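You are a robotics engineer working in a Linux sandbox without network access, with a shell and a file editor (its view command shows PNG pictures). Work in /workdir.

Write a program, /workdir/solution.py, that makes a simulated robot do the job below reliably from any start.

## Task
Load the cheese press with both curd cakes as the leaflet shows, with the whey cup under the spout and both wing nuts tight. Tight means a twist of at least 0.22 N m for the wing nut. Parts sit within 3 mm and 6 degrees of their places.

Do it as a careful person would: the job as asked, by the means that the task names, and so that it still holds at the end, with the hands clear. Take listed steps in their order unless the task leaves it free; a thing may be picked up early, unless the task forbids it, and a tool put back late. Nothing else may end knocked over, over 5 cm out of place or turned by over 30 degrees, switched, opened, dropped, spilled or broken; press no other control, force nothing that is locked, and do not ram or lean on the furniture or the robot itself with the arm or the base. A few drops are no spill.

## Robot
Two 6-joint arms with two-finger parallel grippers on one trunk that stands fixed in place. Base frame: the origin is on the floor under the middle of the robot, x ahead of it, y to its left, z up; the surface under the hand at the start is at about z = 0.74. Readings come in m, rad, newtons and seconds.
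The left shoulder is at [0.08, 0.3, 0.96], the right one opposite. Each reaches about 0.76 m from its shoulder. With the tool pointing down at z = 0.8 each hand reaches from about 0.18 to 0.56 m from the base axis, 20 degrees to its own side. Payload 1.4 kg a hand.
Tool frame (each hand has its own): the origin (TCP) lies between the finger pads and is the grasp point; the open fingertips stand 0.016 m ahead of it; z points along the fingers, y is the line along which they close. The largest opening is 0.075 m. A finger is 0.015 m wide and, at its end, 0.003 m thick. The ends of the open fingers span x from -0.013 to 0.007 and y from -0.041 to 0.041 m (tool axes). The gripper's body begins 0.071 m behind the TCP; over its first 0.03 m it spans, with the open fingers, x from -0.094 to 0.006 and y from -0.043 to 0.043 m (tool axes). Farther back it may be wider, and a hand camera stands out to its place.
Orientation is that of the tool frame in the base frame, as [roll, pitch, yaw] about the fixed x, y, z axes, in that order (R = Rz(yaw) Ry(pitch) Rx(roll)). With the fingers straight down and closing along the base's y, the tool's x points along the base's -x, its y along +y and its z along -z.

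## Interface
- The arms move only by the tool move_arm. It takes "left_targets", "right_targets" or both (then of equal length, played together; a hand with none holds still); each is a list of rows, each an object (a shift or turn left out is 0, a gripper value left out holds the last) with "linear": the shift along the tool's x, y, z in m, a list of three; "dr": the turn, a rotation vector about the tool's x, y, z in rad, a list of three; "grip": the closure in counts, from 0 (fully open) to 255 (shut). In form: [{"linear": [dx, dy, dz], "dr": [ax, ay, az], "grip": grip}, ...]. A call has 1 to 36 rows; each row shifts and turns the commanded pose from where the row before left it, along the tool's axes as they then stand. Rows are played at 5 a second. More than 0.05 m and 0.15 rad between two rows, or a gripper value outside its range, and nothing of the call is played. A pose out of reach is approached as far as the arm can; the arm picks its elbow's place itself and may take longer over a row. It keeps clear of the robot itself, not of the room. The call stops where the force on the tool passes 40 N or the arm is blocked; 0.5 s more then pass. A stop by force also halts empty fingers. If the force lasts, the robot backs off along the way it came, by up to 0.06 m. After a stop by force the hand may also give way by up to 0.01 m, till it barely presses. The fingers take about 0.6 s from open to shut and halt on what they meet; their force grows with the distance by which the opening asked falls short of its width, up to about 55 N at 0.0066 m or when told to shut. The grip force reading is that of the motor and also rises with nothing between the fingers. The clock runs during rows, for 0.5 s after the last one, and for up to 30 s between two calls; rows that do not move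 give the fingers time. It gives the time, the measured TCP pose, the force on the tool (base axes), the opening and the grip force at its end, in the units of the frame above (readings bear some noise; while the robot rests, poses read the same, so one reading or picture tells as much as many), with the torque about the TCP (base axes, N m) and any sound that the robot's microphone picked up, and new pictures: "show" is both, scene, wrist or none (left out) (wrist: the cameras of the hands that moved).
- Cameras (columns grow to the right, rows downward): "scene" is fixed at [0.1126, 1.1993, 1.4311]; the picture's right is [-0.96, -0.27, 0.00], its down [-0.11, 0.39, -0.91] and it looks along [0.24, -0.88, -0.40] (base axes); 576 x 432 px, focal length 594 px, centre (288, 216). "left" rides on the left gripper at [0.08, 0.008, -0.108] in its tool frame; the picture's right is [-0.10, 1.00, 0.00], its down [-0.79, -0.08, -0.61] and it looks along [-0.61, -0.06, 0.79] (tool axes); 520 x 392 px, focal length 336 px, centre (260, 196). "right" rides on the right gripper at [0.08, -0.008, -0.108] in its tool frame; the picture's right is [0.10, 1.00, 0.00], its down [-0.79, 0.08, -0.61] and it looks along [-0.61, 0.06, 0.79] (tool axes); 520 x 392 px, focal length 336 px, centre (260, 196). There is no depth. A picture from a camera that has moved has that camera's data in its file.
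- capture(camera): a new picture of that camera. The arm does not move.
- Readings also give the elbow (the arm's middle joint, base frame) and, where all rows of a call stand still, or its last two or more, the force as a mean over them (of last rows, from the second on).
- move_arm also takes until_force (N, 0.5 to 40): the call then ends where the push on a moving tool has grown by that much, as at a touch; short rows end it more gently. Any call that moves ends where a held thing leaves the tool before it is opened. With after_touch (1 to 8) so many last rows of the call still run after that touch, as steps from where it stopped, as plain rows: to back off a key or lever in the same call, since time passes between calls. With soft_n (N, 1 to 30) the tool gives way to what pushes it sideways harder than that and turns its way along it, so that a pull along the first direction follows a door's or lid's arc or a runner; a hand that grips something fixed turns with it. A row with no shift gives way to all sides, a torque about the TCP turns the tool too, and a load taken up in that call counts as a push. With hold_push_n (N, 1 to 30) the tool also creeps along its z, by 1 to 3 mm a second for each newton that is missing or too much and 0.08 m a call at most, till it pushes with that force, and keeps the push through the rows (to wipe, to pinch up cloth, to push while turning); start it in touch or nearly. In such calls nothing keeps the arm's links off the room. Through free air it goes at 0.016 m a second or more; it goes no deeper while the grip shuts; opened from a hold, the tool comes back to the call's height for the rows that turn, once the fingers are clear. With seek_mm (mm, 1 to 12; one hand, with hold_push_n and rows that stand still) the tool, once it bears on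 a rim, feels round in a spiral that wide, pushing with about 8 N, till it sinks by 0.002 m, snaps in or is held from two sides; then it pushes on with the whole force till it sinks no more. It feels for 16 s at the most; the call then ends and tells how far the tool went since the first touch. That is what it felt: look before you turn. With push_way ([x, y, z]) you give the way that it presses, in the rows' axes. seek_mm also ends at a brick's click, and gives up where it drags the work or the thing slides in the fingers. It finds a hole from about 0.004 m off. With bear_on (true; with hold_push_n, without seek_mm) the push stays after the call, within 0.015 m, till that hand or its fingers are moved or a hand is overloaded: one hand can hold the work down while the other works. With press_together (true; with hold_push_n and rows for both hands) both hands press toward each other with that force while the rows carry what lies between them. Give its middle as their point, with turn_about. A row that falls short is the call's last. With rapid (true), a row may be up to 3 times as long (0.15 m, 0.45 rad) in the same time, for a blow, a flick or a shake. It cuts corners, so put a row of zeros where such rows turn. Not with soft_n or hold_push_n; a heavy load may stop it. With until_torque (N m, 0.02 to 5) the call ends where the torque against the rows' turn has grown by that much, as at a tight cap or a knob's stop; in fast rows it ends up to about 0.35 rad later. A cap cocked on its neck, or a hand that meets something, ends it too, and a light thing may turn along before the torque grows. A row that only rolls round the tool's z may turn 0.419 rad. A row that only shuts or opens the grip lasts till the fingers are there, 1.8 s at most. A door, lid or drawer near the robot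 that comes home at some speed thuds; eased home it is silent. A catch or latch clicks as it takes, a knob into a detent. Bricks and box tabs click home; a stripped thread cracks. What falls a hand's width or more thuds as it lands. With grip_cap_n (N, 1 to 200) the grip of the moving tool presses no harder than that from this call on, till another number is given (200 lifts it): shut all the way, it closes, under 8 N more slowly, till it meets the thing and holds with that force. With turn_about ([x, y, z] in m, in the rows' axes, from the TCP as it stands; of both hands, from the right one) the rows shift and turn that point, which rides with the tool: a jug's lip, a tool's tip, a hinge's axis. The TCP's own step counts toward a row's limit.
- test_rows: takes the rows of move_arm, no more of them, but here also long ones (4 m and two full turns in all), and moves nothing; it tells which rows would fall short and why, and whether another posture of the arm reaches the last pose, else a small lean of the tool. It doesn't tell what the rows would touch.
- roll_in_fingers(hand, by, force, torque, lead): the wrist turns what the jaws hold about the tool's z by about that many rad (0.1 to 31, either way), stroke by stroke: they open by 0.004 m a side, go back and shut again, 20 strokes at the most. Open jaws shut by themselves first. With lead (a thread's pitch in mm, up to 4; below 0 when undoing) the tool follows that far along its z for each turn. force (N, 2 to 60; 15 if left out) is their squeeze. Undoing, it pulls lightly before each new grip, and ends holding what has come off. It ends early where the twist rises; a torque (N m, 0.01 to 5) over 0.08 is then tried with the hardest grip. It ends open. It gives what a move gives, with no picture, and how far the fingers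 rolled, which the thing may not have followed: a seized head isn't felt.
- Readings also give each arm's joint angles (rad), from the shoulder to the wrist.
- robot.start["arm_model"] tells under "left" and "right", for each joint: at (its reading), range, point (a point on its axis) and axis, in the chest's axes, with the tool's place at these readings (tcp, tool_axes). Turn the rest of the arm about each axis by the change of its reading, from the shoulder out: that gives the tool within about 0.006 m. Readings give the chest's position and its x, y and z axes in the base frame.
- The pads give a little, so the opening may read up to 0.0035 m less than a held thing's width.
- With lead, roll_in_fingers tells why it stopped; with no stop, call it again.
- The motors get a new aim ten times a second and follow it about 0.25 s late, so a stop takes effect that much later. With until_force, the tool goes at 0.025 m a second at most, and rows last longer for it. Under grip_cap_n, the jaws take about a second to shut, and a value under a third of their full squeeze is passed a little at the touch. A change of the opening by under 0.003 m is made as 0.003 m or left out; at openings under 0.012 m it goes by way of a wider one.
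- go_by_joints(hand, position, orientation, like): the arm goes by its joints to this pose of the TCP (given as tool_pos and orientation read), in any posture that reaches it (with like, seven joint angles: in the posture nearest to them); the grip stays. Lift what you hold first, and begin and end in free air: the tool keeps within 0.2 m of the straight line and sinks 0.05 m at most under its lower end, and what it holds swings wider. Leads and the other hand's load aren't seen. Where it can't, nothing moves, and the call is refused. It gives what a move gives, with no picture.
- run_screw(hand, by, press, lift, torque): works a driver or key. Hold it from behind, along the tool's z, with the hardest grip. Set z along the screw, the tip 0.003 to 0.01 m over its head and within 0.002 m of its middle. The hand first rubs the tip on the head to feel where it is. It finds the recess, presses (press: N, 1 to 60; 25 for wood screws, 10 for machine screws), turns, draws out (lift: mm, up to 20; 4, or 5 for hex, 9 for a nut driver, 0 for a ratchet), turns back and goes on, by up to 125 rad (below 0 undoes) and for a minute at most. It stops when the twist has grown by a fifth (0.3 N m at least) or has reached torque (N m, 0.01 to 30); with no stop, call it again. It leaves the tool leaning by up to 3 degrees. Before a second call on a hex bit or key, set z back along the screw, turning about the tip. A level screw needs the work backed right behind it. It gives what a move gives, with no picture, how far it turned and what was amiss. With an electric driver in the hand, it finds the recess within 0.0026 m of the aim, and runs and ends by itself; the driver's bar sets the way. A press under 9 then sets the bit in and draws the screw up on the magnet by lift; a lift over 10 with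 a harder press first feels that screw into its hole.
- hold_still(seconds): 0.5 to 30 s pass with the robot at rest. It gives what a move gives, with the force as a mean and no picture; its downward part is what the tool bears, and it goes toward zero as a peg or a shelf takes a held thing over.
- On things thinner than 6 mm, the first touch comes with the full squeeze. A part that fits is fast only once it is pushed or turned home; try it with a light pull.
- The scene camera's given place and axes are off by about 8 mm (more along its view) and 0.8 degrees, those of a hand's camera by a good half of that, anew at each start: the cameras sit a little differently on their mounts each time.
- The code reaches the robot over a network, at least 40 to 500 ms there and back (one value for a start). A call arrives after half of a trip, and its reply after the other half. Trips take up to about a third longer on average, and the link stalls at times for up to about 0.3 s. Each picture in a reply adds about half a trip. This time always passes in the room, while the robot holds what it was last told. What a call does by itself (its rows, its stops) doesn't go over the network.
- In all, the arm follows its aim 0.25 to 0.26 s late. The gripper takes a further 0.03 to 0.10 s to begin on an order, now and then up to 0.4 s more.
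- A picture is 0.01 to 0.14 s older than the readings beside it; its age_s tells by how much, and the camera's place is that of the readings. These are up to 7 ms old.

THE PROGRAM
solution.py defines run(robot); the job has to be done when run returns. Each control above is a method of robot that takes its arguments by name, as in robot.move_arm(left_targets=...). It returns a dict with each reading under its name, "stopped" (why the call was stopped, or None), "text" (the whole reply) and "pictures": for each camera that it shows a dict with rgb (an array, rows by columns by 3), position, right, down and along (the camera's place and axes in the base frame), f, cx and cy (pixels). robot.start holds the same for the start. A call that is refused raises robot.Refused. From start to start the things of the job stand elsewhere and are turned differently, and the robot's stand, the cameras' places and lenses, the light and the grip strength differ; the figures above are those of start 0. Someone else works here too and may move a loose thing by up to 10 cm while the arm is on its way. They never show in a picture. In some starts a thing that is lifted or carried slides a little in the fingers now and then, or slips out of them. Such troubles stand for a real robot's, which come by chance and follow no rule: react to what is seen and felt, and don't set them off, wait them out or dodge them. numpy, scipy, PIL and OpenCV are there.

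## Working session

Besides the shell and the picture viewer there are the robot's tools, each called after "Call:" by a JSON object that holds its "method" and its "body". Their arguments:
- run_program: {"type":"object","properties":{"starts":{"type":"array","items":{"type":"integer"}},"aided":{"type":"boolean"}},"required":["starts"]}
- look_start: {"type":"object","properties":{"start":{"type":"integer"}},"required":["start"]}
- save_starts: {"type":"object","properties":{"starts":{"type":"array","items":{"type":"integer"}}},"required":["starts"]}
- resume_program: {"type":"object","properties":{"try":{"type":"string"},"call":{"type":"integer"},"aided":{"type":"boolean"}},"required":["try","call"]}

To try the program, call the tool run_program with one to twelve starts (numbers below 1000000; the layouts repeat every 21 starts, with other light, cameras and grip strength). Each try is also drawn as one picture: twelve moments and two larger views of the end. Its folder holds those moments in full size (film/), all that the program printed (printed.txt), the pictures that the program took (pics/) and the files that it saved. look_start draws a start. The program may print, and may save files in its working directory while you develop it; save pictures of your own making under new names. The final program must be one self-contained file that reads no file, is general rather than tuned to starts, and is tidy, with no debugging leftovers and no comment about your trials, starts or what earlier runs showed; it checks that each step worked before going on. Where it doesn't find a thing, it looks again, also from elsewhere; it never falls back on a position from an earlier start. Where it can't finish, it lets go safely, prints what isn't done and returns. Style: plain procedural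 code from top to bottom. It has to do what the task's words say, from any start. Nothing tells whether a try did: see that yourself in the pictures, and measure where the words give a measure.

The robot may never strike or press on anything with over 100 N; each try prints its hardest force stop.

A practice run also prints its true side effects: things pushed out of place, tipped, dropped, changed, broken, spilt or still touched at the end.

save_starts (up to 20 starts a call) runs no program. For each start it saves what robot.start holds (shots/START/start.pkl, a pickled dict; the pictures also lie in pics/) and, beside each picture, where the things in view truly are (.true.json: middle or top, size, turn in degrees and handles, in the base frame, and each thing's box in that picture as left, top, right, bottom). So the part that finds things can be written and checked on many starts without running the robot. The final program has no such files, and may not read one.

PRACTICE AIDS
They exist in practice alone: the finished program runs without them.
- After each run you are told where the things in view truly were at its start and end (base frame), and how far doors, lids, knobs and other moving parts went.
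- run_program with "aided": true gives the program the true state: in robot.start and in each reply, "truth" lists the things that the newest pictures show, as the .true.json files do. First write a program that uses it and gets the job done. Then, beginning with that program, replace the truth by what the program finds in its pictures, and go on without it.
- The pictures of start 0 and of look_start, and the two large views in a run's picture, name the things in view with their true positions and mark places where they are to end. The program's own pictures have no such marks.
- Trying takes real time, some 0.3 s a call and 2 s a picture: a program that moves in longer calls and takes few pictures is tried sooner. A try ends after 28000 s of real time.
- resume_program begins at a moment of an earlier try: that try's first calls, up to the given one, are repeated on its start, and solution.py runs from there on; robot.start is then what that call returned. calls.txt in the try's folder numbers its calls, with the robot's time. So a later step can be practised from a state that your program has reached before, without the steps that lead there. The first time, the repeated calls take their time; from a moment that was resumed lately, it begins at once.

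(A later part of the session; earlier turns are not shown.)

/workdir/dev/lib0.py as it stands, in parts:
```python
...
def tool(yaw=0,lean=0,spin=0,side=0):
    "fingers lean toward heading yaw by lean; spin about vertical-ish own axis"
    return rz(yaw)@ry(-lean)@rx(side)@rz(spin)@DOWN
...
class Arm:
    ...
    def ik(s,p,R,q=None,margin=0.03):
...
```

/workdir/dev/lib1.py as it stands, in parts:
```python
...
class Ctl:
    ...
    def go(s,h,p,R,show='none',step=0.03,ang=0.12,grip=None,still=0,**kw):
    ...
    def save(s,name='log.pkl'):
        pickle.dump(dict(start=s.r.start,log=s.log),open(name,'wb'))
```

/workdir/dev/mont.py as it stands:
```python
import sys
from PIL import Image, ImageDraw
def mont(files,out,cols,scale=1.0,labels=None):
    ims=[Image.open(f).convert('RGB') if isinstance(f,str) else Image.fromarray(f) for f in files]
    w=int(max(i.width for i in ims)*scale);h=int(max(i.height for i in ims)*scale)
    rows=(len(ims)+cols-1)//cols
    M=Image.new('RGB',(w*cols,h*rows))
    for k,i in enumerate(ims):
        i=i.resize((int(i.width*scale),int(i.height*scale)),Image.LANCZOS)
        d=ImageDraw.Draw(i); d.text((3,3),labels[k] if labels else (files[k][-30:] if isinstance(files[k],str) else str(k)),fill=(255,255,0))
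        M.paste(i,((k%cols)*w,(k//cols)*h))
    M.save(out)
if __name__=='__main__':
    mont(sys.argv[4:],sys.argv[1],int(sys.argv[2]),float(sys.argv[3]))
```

View /workdir/dev/z.png

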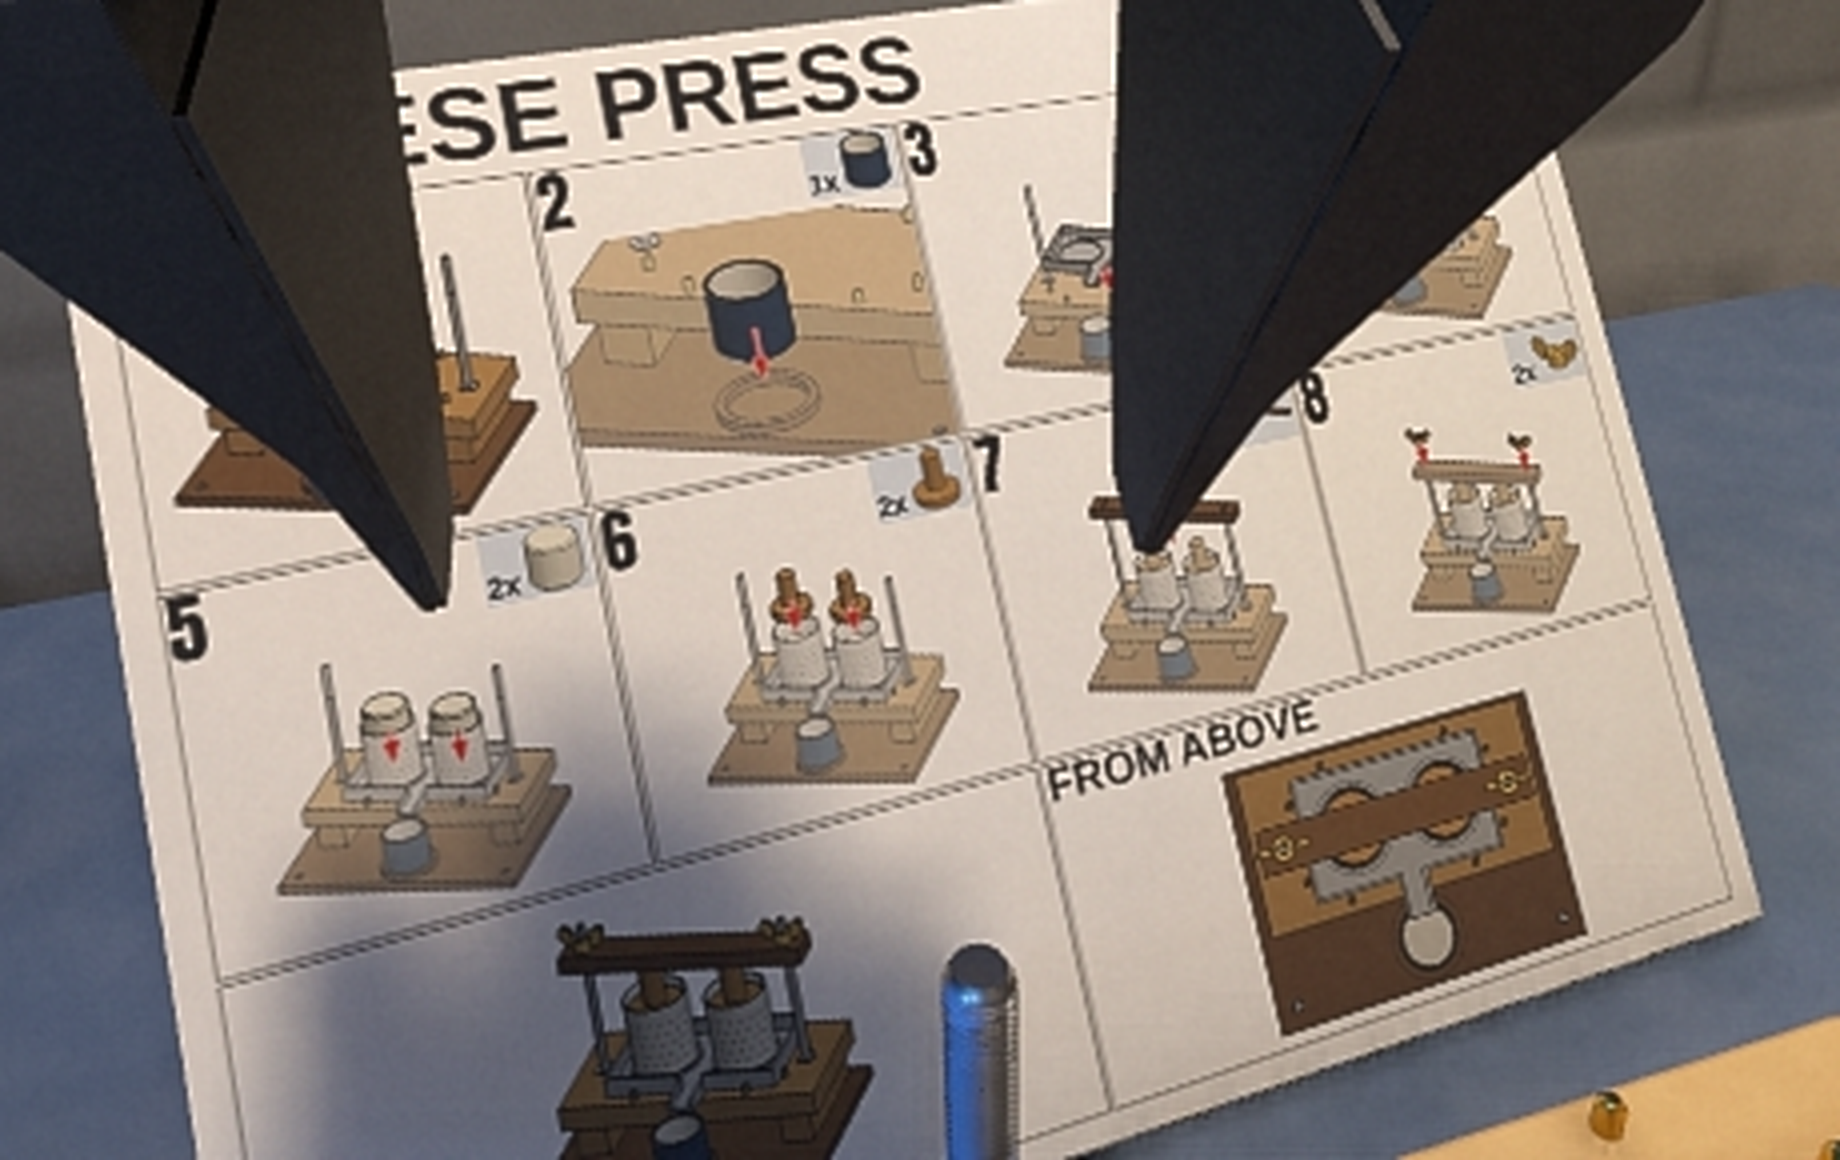

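View /workdir/dev/z2.png

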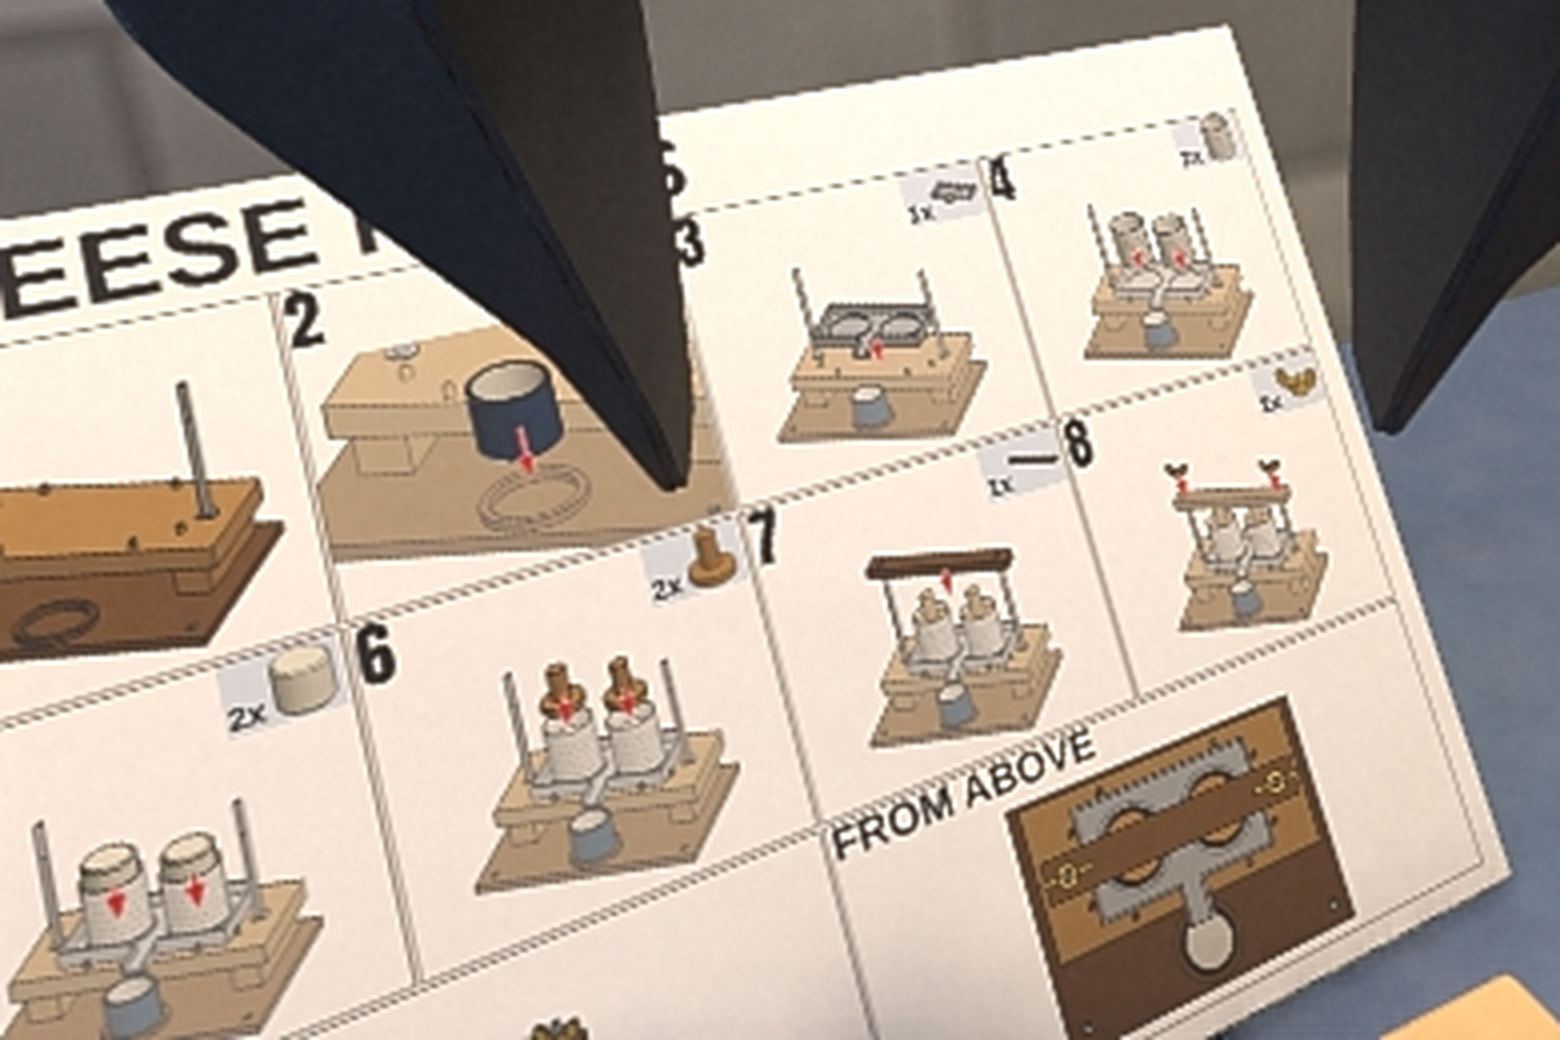

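```bash
cd /workdir; cat > solution.py <<'E'
import sys,os; sys.path.insert(0,'/workdir/dev')
from lib1 import *
def aim(c,h,target,dist,head,pitch,v=120):
    "camera at dist from target, heading head, ray pitch from the vertical; target shows at row v"
    off=np.arctan((v-196)/335.6)+np.radians(37.6)
    R=tool(head,pitch-off)
    cam=np.array(target)-dist*np.array([np.cos(head)*np.sin(pitch),np.sin(head)*np.sin(pitch),-np.cos(pitch)])
    p=cam-R@np.array([0.08,0,-0.108])
    return p,R
def run(robot):
    c=Ctl(robot)
    print(robot.test_rows(left_targets=[{'linear':[-0.3,0,0]}])['text'])
    print(robot.test_rows(left_targets=[{'linear':[-0.01,0,0]}]))
    for h,sg in (('left',1),('right',-1)):
        c.go(h,[0.36,0.3*sg,1.0],tool(0,0.2),show='wrist')
        for tgt,dist,head,pitch,v in [((0.52,0,0.78),0.40,-0.6,0.6,100),((0.52,0,0.78),0.40,-1.2,0.6,100),((0.52,0,0.78),0.40,-1.6,0.55,100),((0.52,0,0.78),0.40,-2.0,0.5,100),((0.52,0,0.78),0.36,0.0,0.55,100),((0.52,0,0.78),0.36,0.0,0.8,100),((0.52,0,0.82),0.33,-0.3,1.0,100),((0.52,0,0.85),0.33,-0.6,1.2,100),((0.52,0,0.85),0.33,-1.2,1.2,100),((0.52,0,0.8),0.42,-0.6,0.9,120),
            ((0.5,0.28,0.76),0.40,0,0.5,100),((0.5,0.28,0.76),0.33,0.6,0.6,100),((0.5,0.28,0.76),0.33,-0.6,0.6,100),((0.56,0.3,0.76),0.28,0,0.6,100),((0.4,0.3,0.76),0.3,0,0.3,100),((0.45,0.42,0.76),0.3,0.3,0.4,100)]:
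            p,R=aim(c,h,np.array(tgt)*[1,sg,1],dist,head*sg,pitch,v)
            q,e=c.arm[h].ik(p,R,c.q(h),0.06)
            if e>1e-3 or q[2]<0.3: print('skip',tgt,dist,head,pitch,p,q); continue
            c.go(h,p,R,show='wrist',still=2)
        c.go(h,[0.33,0.35*sg,0.95],tool(0,0),show='both')
    c.save()
E
```

```text
(no output)
```

Call:
{"method": "run_program", "body": {"starts": [0], "aided": true}}

```text
start 0: the program ran to its end; ended at 62 s after 28 calls; force stops 0; side effects: none; picture: runs/004_start0/film.png
truly, at the start (base frame, m): whey pan middle [0.579, 0.25, 0.749], turned -70.0 degrees; cheese mould middle [0.331, 0.287, 0.775], turned -122.0 degrees; curd cake middle [0.337, -0.179, 0.774], turned -101.0 degrees; wooden follower middle [0.45, -0.178, 0.767], turned -63.0 degrees; cheese mould middle [0.442, 0.234, 0.775], turned -88.0 degrees; curd cake middle [0.321, -0.262, 0.774], turned -101.0 degrees; wooden follower middle [0.504, -0.297, 0.767], turned -80.0 degrees; pressure bar middle [0.576, -0.388, 0.748], turned -9.0 degrees; whey cup middle [0.605, 0.403, 0.762], turned -64.0 degrees; wing nut middle [0.477, -0.482, 0.751], turned -127.0 degrees; wing nut middle [0.386, -0.352, 0.751], turned -98.0 degrees; curd board middle [0.329, -0.22, 0.746], turned -101.0 degrees
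truly, at the end (base frame, m): whey pan middle [0.579, 0.25, 0.749], turned -70.0 degrees; cheese mould middle [0.331, 0.287, 0.775], turned -122.0 degrees; curd cake middle [0.337, -0.179, 0.774], turned -101.0 degrees; wooden follower middle [0.45, -0.178, 0.767], turned -63.0 degrees; cheese mould middle [0.442, 0.234, 0.775], turned -88.0 degrees; curd cake middle [0.321, -0.262, 0.774], turned -101.0 degrees; wooden follower middle [0.504, -0.297, 0.767], turned -80.0 degrees; pressure bar middle [0.576, -0.388, 0.748], turned -9.0 degrees; whey cup middle [0.605, 0.403, 0.762], turned -64.0 degrees; wing nut middle [0.477, -0.482, 0.751], turned -127.0 degrees; wing nut middle [0.386, -0.352, 0.751], turned -98.0 degrees; curd board middle [0.329, -0.22, 0.746], turned -101.0 degrees
224] [ 0.5719  0.6661  0.7412  1.4759  1.5647 -0.0273]
skip (0.52, 0, 0.78) 0.4 -1.2 0.6 [ 0.4751 -0.1156  1.0224] [ 0.428   0.7974  0.4943  1.4759  1.4167 -0.7589]
skip (0.52, 0, 0.78) 0.4 -1.6 0.55 [ 0.5233 -0.1117  1.0283] [ 0.4147  0.8465  0.4587  1.3797  1.4125 -1.1802]
skip (0.52, 0, 0.78) 0.4 -2.0 0.5 [ 0.5613 -0.0902  1.0336] [ 0.4412  0.8667  0.4717  1.3599  1.4515 -1.5631]
skip (0.52, 0, 0.78) 0.36 0.0 0.55 [0.4292 0.     0.9942] [0.663  1.0751 0.0949 1.4759 1.6764 0.6559]
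right t 36.4 cmd [0.379  0.     0.9651] err mm [-5.5932  0.9     4.9006] deg [0.9193 0.1971 0.904 ] F [-3.7, -2.4, -1.3] q [0.805 0.464 1.29  1.072 1.852 0.749]
right t 38.4 cmd [ 0.377  -0.0442  0.9572] err mm [-1.0617 -0.0531 -6.1869] deg [-1.6568  1.1298 -0.9519] F [2.5, 3.3, 0.7] q [0.752 0.19  1.789 0.627 1.843 0.386]
right t 40.4 cmd [ 0.3764 -0.0982  0.9547] err mm [ 0.6049  0.2454 -4.4065] deg [-1.0899  1.2262 -1.229 ] F [2.6, 2.4, 1.1] q [ 0.565 -0.099  2.201  0.246  1.562 -0.012]
right t 42.9 cmd [ 0.457  -0.1622  0.9547] err mm [-0.6513 -0.6291  2.4935] deg [-0.5014 -0.7514 -1.1996] F [-3.9, -0.5, -1.9] q [ 0.148  0.229  1.782  0.62   0.901 -0.855]
right t 45.3 cmd [ 0.3475 -0.118   1.0006] err mm [  0.1733   2.4953 -13.3924] deg [-0.0559  1.6678  1.2783] F [-0.2, -0.9, -2.2] q [ 0.557  0.026  1.785  0.888  1.529 -0.052]
right t 47.8 cmd [ 0.4008 -0.28    1.0136] err mm [-0.7146  7.7     3.3941] deg [ 1.007  -1.06    0.9684] F [-4.0, -0.3, -1.8] q [0.07  0.323 1.286 1.391 1.56  0.054]
right t 50.2 cmd [ 0.4303 -0.2323  0.9447] err mm [-2.173   1.3972 10.6366] deg [ 1.1861 -0.5016  0.7644] F [0.5, -1.0, 1.5] q [0.166 0.356 1.485 1.126 1.703 0.744]
right t 53.5 cmd [ 0.4303 -0.3277  0.9447] err mm [ 3.627  -2.4972  0.3366] deg [-0.961  -0.832  -0.8834] F [-1.3, 0.9, 0.0] q [-0.065  0.353  1.531  1.065  1.452 -0.639]
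right t 55.7 cmd [ 0.5037 -0.3     0.9034] err mm [-8.0489  0.9     3.4034] deg [0.9796 1.0577 0.8201] F [-3.1, -0.9, -1.0] q [-0.005  0.646  1.244  1.049  1.55  -0.014]
right t 57.9 cmd [ 0.3827 -0.3     0.9327] err mm [ 7.3725  0.4    -8.5221] deg [ 1.0055 -0.1478  0.2436] F [3.5, 0.1, 0.8] q [-0.007  0.48   1.464  1.272  1.553 -0.01 ]
right t 59.9 cmd [ 0.4171 -0.4098  0.9301] err mm [-4.4081  3.3253  3.1652] deg [0.6367 0.0091 0.7234] F [-3.5, 0.7, -0.9] q [-0.297  0.539  1.319  1.264  1.56  -0.009]
right t 61.5 cmd [ 0.33 -0.35  0.95] err mm [ 2.4 -0.2 -0.6] deg [ 0.9063  0.9621 -1.5312] F [3.5, -1.0, 2.4] q [-0.168  0.209  1.717  1.234  1.557 -0.141]
```

```bash
cd /workdir; head -30 runs/004_start0/printed.txt | cut -c1-300; python3 dev/mont.py dev/m.png 4 0.9 $(ls runs/004_start0/pics/*left.png | head -16); ls runs/004_start0/pics/*png | wc -l
```

```text
left hand would fall short: row 1 (row 1: joint 4 at its end (1 is at the shoulder); short by 0.175 m and 0.0 rad; no clear posture reaches the last pose from here)
{'stopped': None, 'text': 'every row is in reach', 'every row is in reach': '', 'truth': [{'name': 'whey pan', 'centre': [0.579, 0.25, 0.749], 'size': [0.166, 0.12, 0.018], 'yaw': -70.0, 'tilt': 0, 'foot_top_z': [0.74, 0.758]}, {'name': 'cheese mould', 'centre': [0.331, 0.287, 0.775], 'size': [0.059
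left t 2.1 cmd [0.36 0.3  1.  ] err mm [  2.    3.6 -10.4] deg [ 0.8768  0.1672 -0.4307] F [-0.7, 0.1, -2.4] q [-0.002  0.098  1.669  1.176  1.583 -0.012]
skip (0.52, 0, 0.78) 0.4 -0.6 0.6 [0.4177 0.07   1.0224] [ 0.572   0.6657  0.742   1.4759  1.5645 -0.0274]
skip (0.52, 0, 0.78) 0.4 -1.2 0.6 [0.4751 0.1156 1.0224] [ 0.4283  0.7952  0.4978  1.4759  1.4167 -0.7588]
skip (0.52, 0, 0.78) 0.4 -1.6 0.55 [0.5233 0.1117 1.0283] [ 0.4153  0.8337  0.4887  1.3893  1.4127 -1.18  ]
skip (0.52, 0, 0.78) 0.4 -2.0 0.5 [0.5613 0.0902 1.0336] [ 0.4421  0.8521  0.505   1.3742  1.4525 -1.564 ]
skip (0.52, 0, 0.78) 0.36 0.0 0.55 [0.4292 0.     0.9942] [0.663  1.0751 0.0949 1.4759 1.6762 0.6557]
left t 5.6 cmd [0.379  0.     0.9651] err mm [-4.4932  6.5     1.9006] deg [-0.0757  1.1677 -0.8153] F [-2.6, 2.6, -1.1] q [0.791 0.466 1.297 1.084 1.847 0.735]
left t 7.7 cmd [0.377  0.0442 0.9572] err mm [-0.4617  0.5531 -5.9869] deg [1.4427 1.076  0.8219] F [2.5, -2.0, 0.2] q [0.749 0.187 1.792 0.621 1.838 0.382]
left t 9.7 cmd [0.3764 0.0982 0.9547] err mm [-0.5951 -1.0454 -5.1065] deg [1.2211 1.2758 1.197 ] F [1.3, -2.7, 0.7] q [ 0.571 -0.099  2.204  0.244  1.567 -0.01 ]
left t 12.1 cmd [0.457  0.1622 0.9547] err mm [0.5487 0.6291 1.6935] deg [ 0.5549 -0.731   1.1991] F [-3.7, -0.9, -1.2] q [ 0.148  0.232  1.778  0.616  0.901 -0.855]
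left t 14.5 cmd [0.3475 0.118  1.0006] err mm [  3.3733  -0.4953 -11.9924] deg [ 0.0912  1.0851 -1.1046] F [0.4, 0.9, -2.1] q [ 0.548  0.024  1.785  0.883  1.531 -0.059]
left t 16.9 cmd [0.4008 0.28   1.0136] err mm [-0.0146 -3.8     1.6941] deg [-1.0092 -1.0002 -1.2544] F [-4.2, 0.8, -1.6] q [0.059 0.325 1.292 1.386 1.559 0.04 ]
left t 19.4 cmd [0.4303 0.2323 0.9447] err mm [-2.173   0.7028 11.5366] deg [-1.1524 -0.5518 -0.4786] F [0.3, 1.2, 1.7] q [0.161 0.354 1.484 1.129 1.703 0.742]
left t 22.6 cmd [0.4303 0.3277 0.9447] err mm [5.027  0.8972 0.9366] deg [ 0.964  -1.322   0.7232] F [0.3, -0.4, -1.3] q [-0.059  0.351  1.531  1.058  1.452 -0.637]
left t 24.9 cmd [0.5037 0.3    0.9034] err mm [-8.8489 -0.6     4.0034] deg [-0.8687  1.0563 -0.6813] F [-4.7, 0.5, -1.3] q [-0.005  0.641  1.25   1.047  1.552 -0.014]
left t 27.1 cmd [0.3827 0.3    0.9327] err mm [ 9.5725 -1.2    -6.1221] deg [-1.0071 -0.5484 -0.3044] F [4.4, 1.1, -0.3] q [-0.003  0.482  1.452  1.276  1.553 -0.01 ]
left t 29.1 cmd [0.4171 0.4098 0.9301] err mm [-5.8081 -3.8253  2.8652] deg [-0.8626  0.3598 -0.7233] F [-4.4, -0.5, -0.3] q [-0.297  0.541  1.319  1.269  1.559 -0.009]
left t 30.7 cmd [0.33 0.35 0.95] err mm [ 0.  -2.  -0.3] deg [-1.0292  1.4751  1.6512] F [3.3, 1.2, 0.5] q [-0.164  0.206  1.721  1.241  1.557 -0.134]
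right t 32.9 cmd [ 0.36 -0.3   1.  ] err mm [  5.4  -0.4 -11.4] deg [-0.6056  1.371   0.6653] F [-0.4, -0.7, -1.8] q [ 0.005  0.131  1.637  1.197  1.58  -0.009]
skip (0.52, 0, 0.78) 0.4 -0.6 0.6 [ 0.4177 -0.07    1.0224] [ 0.5719  0.6661  0.7412  1.4759  1.5647 -0.0273]
skip (0.52, 0, 0.78) 0.4 -1.2 0.6 [ 0.4751 -0.1156  1.0224] [ 0.428   0.7974  0.4943  1.4759  1.4167 -0.7589]
skip (0.52, 0, 0.78) 0.4 -1.6 0.55 [ 0.5233 -0.1117  1.0283] [ 0.4147  0.8465  0.4587  1.3797  1.4125 -1.1802]
skip (0.52, 0, 0.78) 0.4 -2.0 0.5 [ 0.5613 -0.0902  1.0336] [ 0.4412  0.8667  0.4717  1.3599  1.4515 -1.5631]
skip (0.52, 0, 0.78) 0.36 0.0 0.55 [0.4292 0.     0.9942] [0.663  1.0751 0.0949 1.4759 1.6764 0.6559]
right t 36.4 cmd [0.379  0.     0.9651] err mm [-5.5932  0.9     4.9006] deg [0.9193 0.1971 0.904 ] F [-3.7, -2.4, -1.3] q [0.805 0.464 1.29  1.072 1.852 0.749]
right t 38.4 cmd [ 0.377  -0.0442  0.9572] err mm [-1.0617 -0.0531 -6.1869] deg [-1.6568  1.1298 -0.9519] F [2.5, 3.3, 0.7] q [0.752 0.19  1.789 0.627 1.843 0.386]
right t 40.4 cmd [ 0.3764 -0.0982  0.9547] err mm [ 0.6049  0.2454 -4.4065] deg [-1.0899  1.2262 -1.229 ] F [2.6, 2.4, 1.1] q [ 0.565 -0.099  2.201  0.246  1.562 -0.012]
right t 42.9 cmd [ 0.457  -0.1622  0.9547] err mm [-0.6513 -0.6291  2.4935] deg [-0.5014 -0.7514 -1.1996] F [-3.9, -0.5, -1.9] q [ 0.148  0.229  1.782  0.62   0.901 -0.855]
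31
```

View /workdir/dev/m.png

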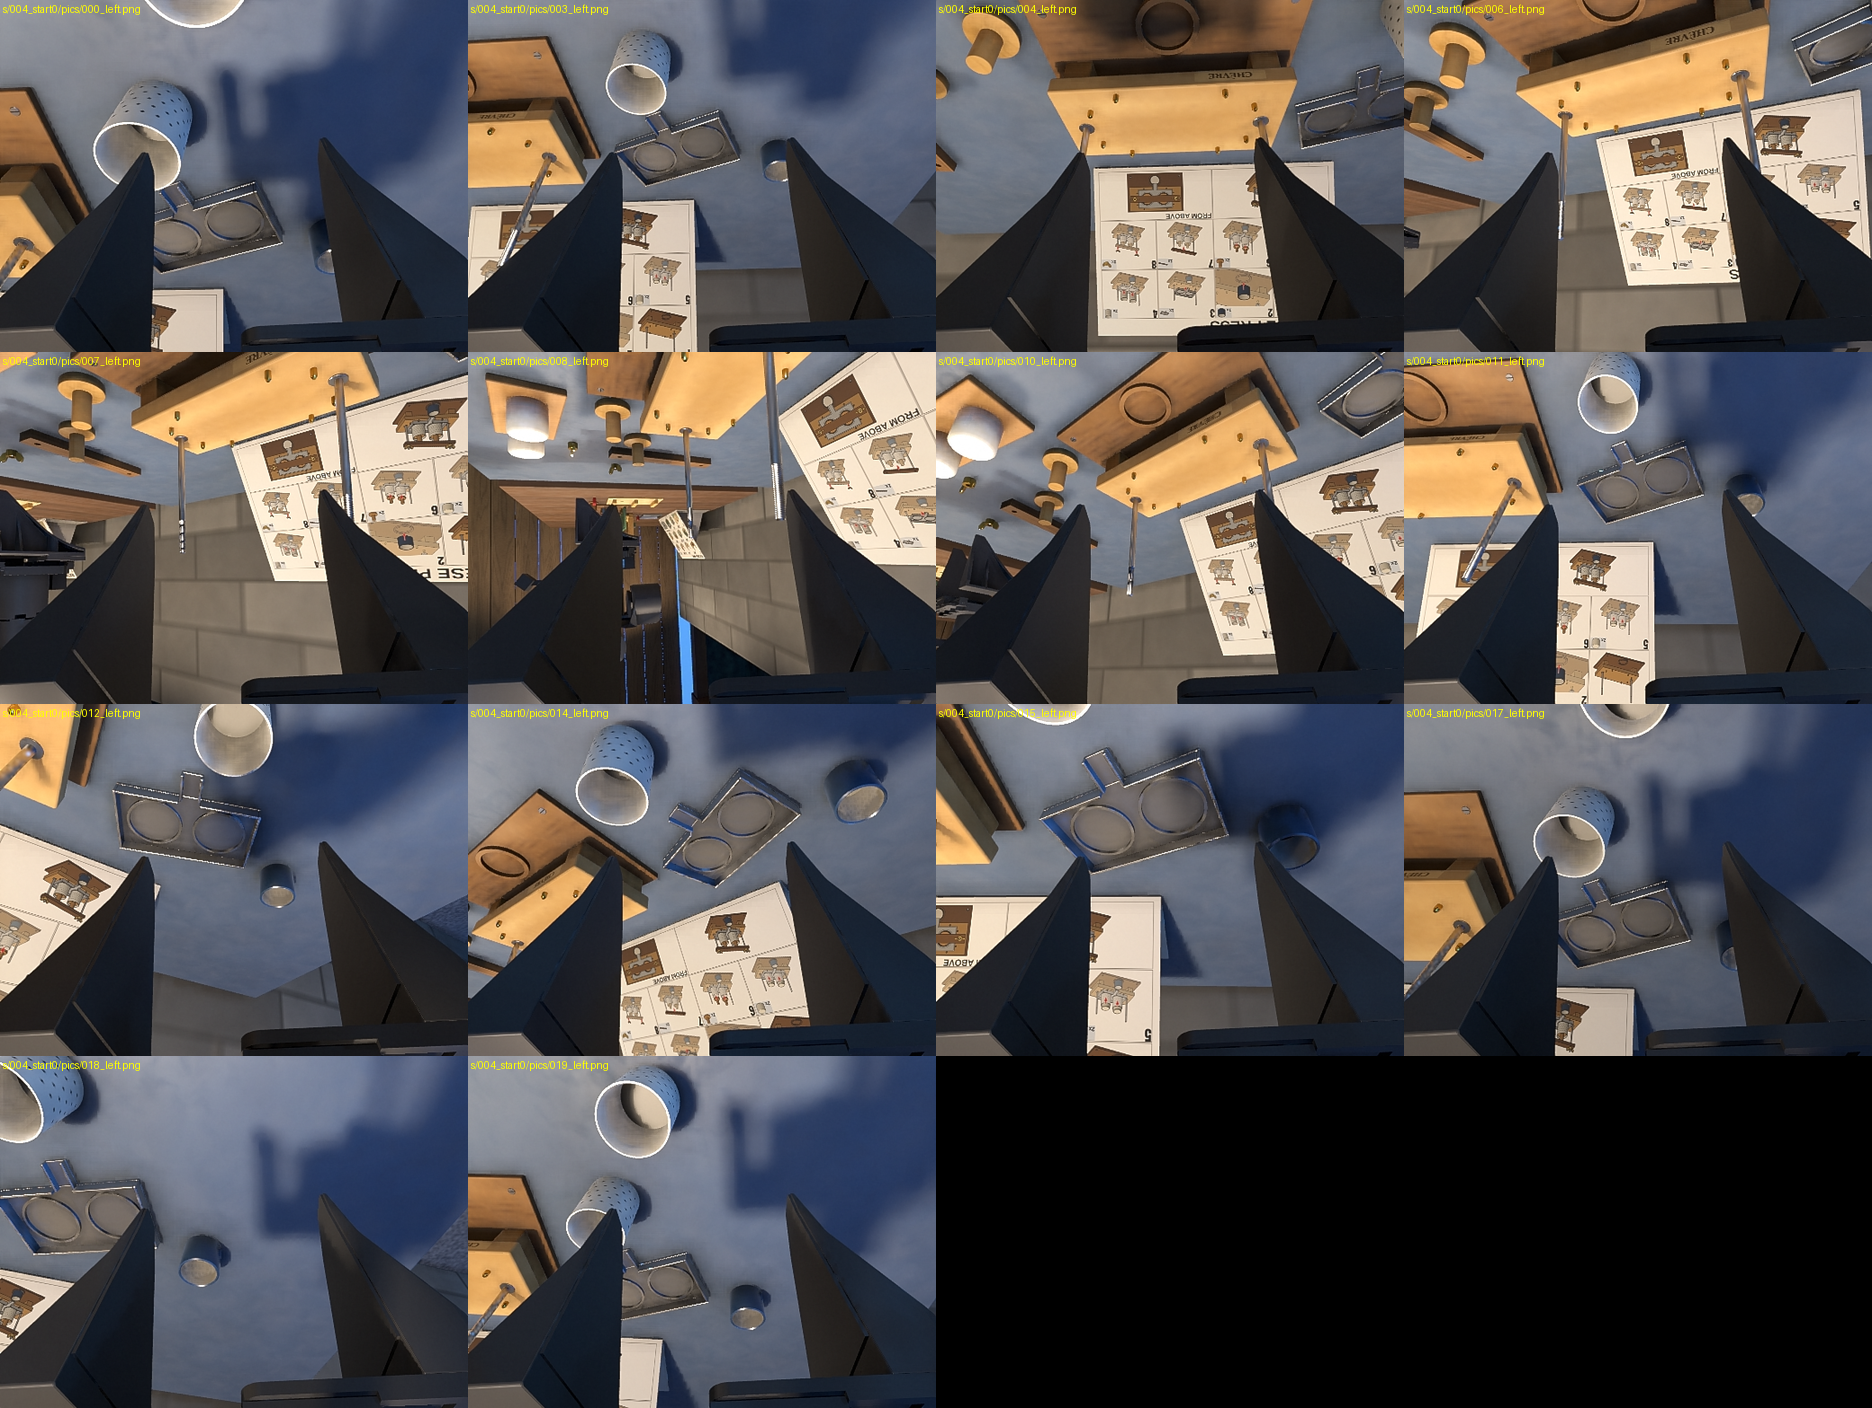

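```bash
cd /workdir; cat > dev/zoom.py <<'E'
import sys
from PIL import Image, ImageDraw
def zoom(f,box,s,out,grid=20):
    i=(Image.open(f) if isinstance(f,str) else Image.fromarray(f)).convert('RGB').crop(box); i=i.resize((i.width*s,i.height*s),Image.BICUBIC)
    d=ImageDraw.Draw(i)
    if grid:
        for x in range((box[0]//grid+1)*grid,box[2],grid):
            d.line([((x-box[0])*s,0),((x-box[0])*s,6)],fill=(0,255,0)); d.text(((x-box[0])*s-8,8),str(x),fill=(0,255,0))
        for y in range((box[1]//grid+1)*grid,box[3],grid):
            d.line([(0,(y-box[1])*s),(6,(y-box[1])*s)],fill=(0,255,0)); d.text((8,(y-box[1])*s-5),str(y),fill=(0,255,0))
    i.save(out); return i
if __name__=='__main__':
    zoom(sys.argv[1],tuple(map(int,sys.argv[2:6])),int(sys.argv[6]),sys.argv[7])
E
python3 dev/zoom.py runs/004_start0/pics/010_left.png 100 0 440 290 4 dev/z.png;python3 dev/zoom.py runs/004_start0/pics/015_left.png 80 20 460 220 4 dev/z2.png
```

```text
(no output)
```

View /workdir/dev/z.png

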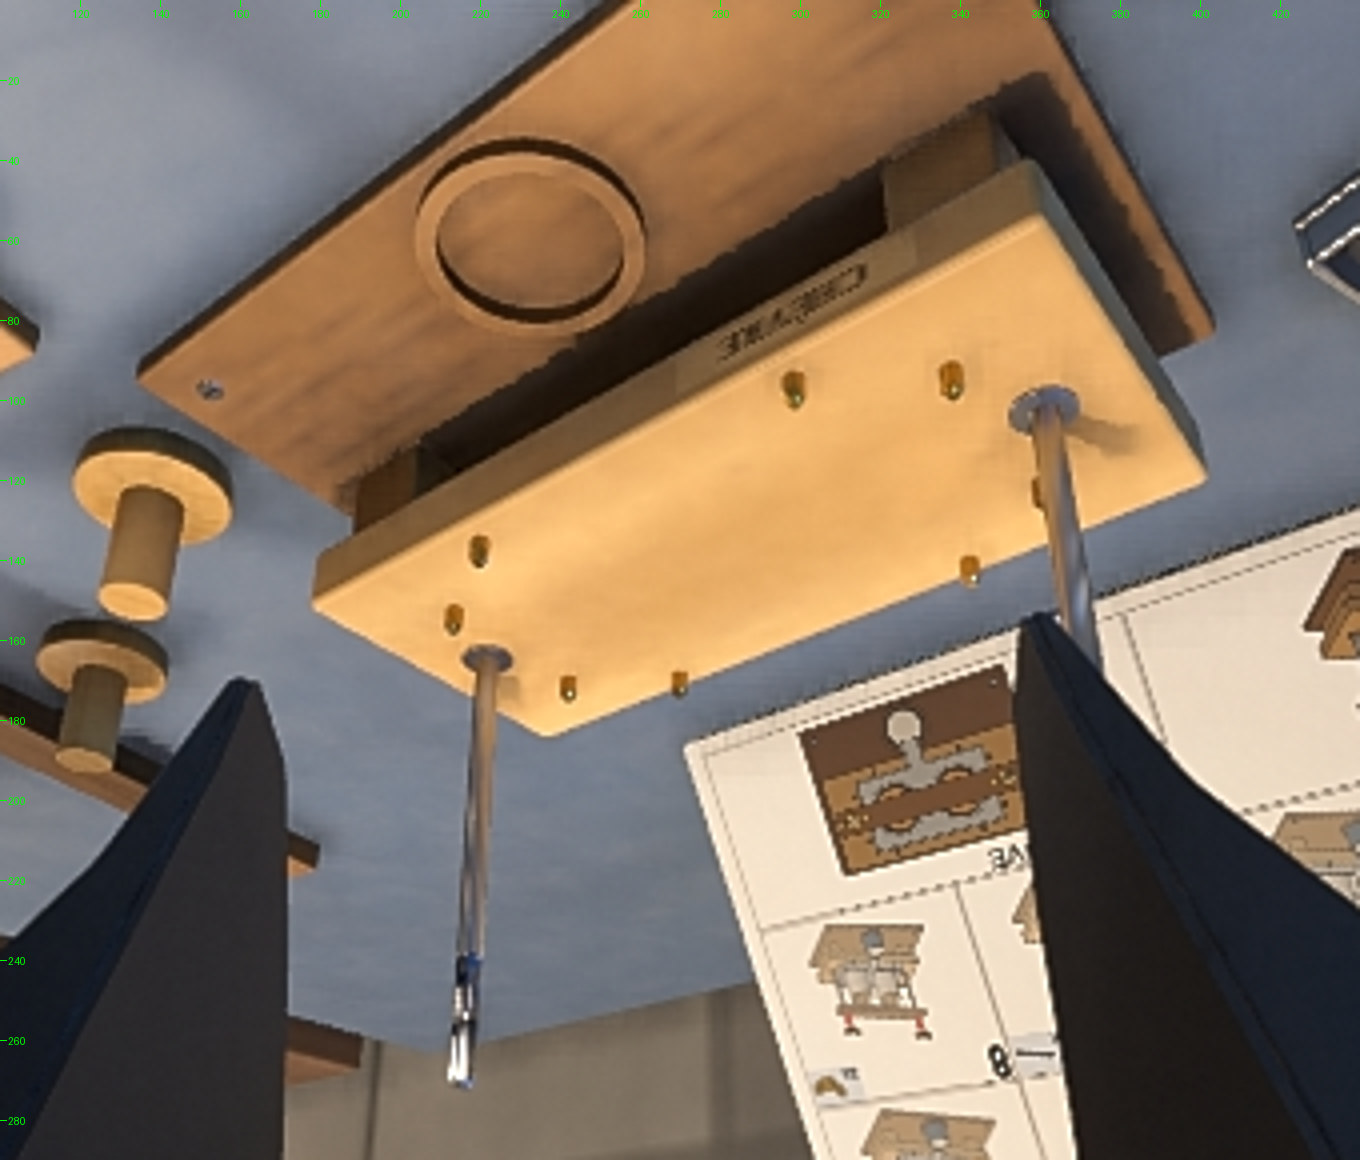

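View /workdir/dev/z2.png

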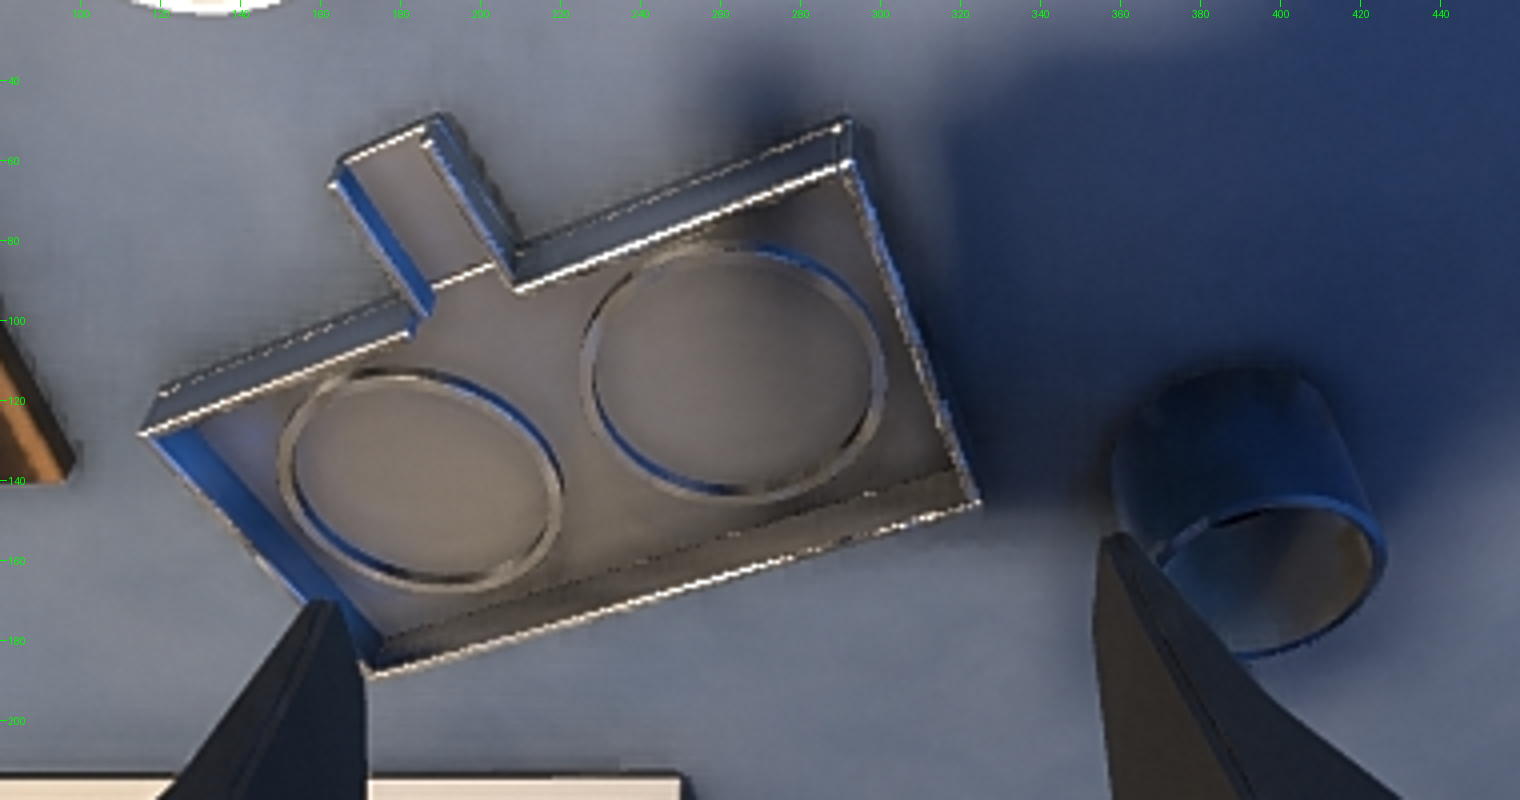

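```bash
cd /workdir; python3 dev/zoom.py runs/004_start0/pics/008_left.png 160 0 400 230 5 dev/z.png; python3 dev/zoom.py runs/004_start0/pics/004_left.png 90 0 440 190 4 dev/z2.png;  python3 dev/mont.py dev/m.png 4 0.8 $(ls runs/004_start0/pics/*right.png | tail -13 | head -12)
```

```text
(no output)
```

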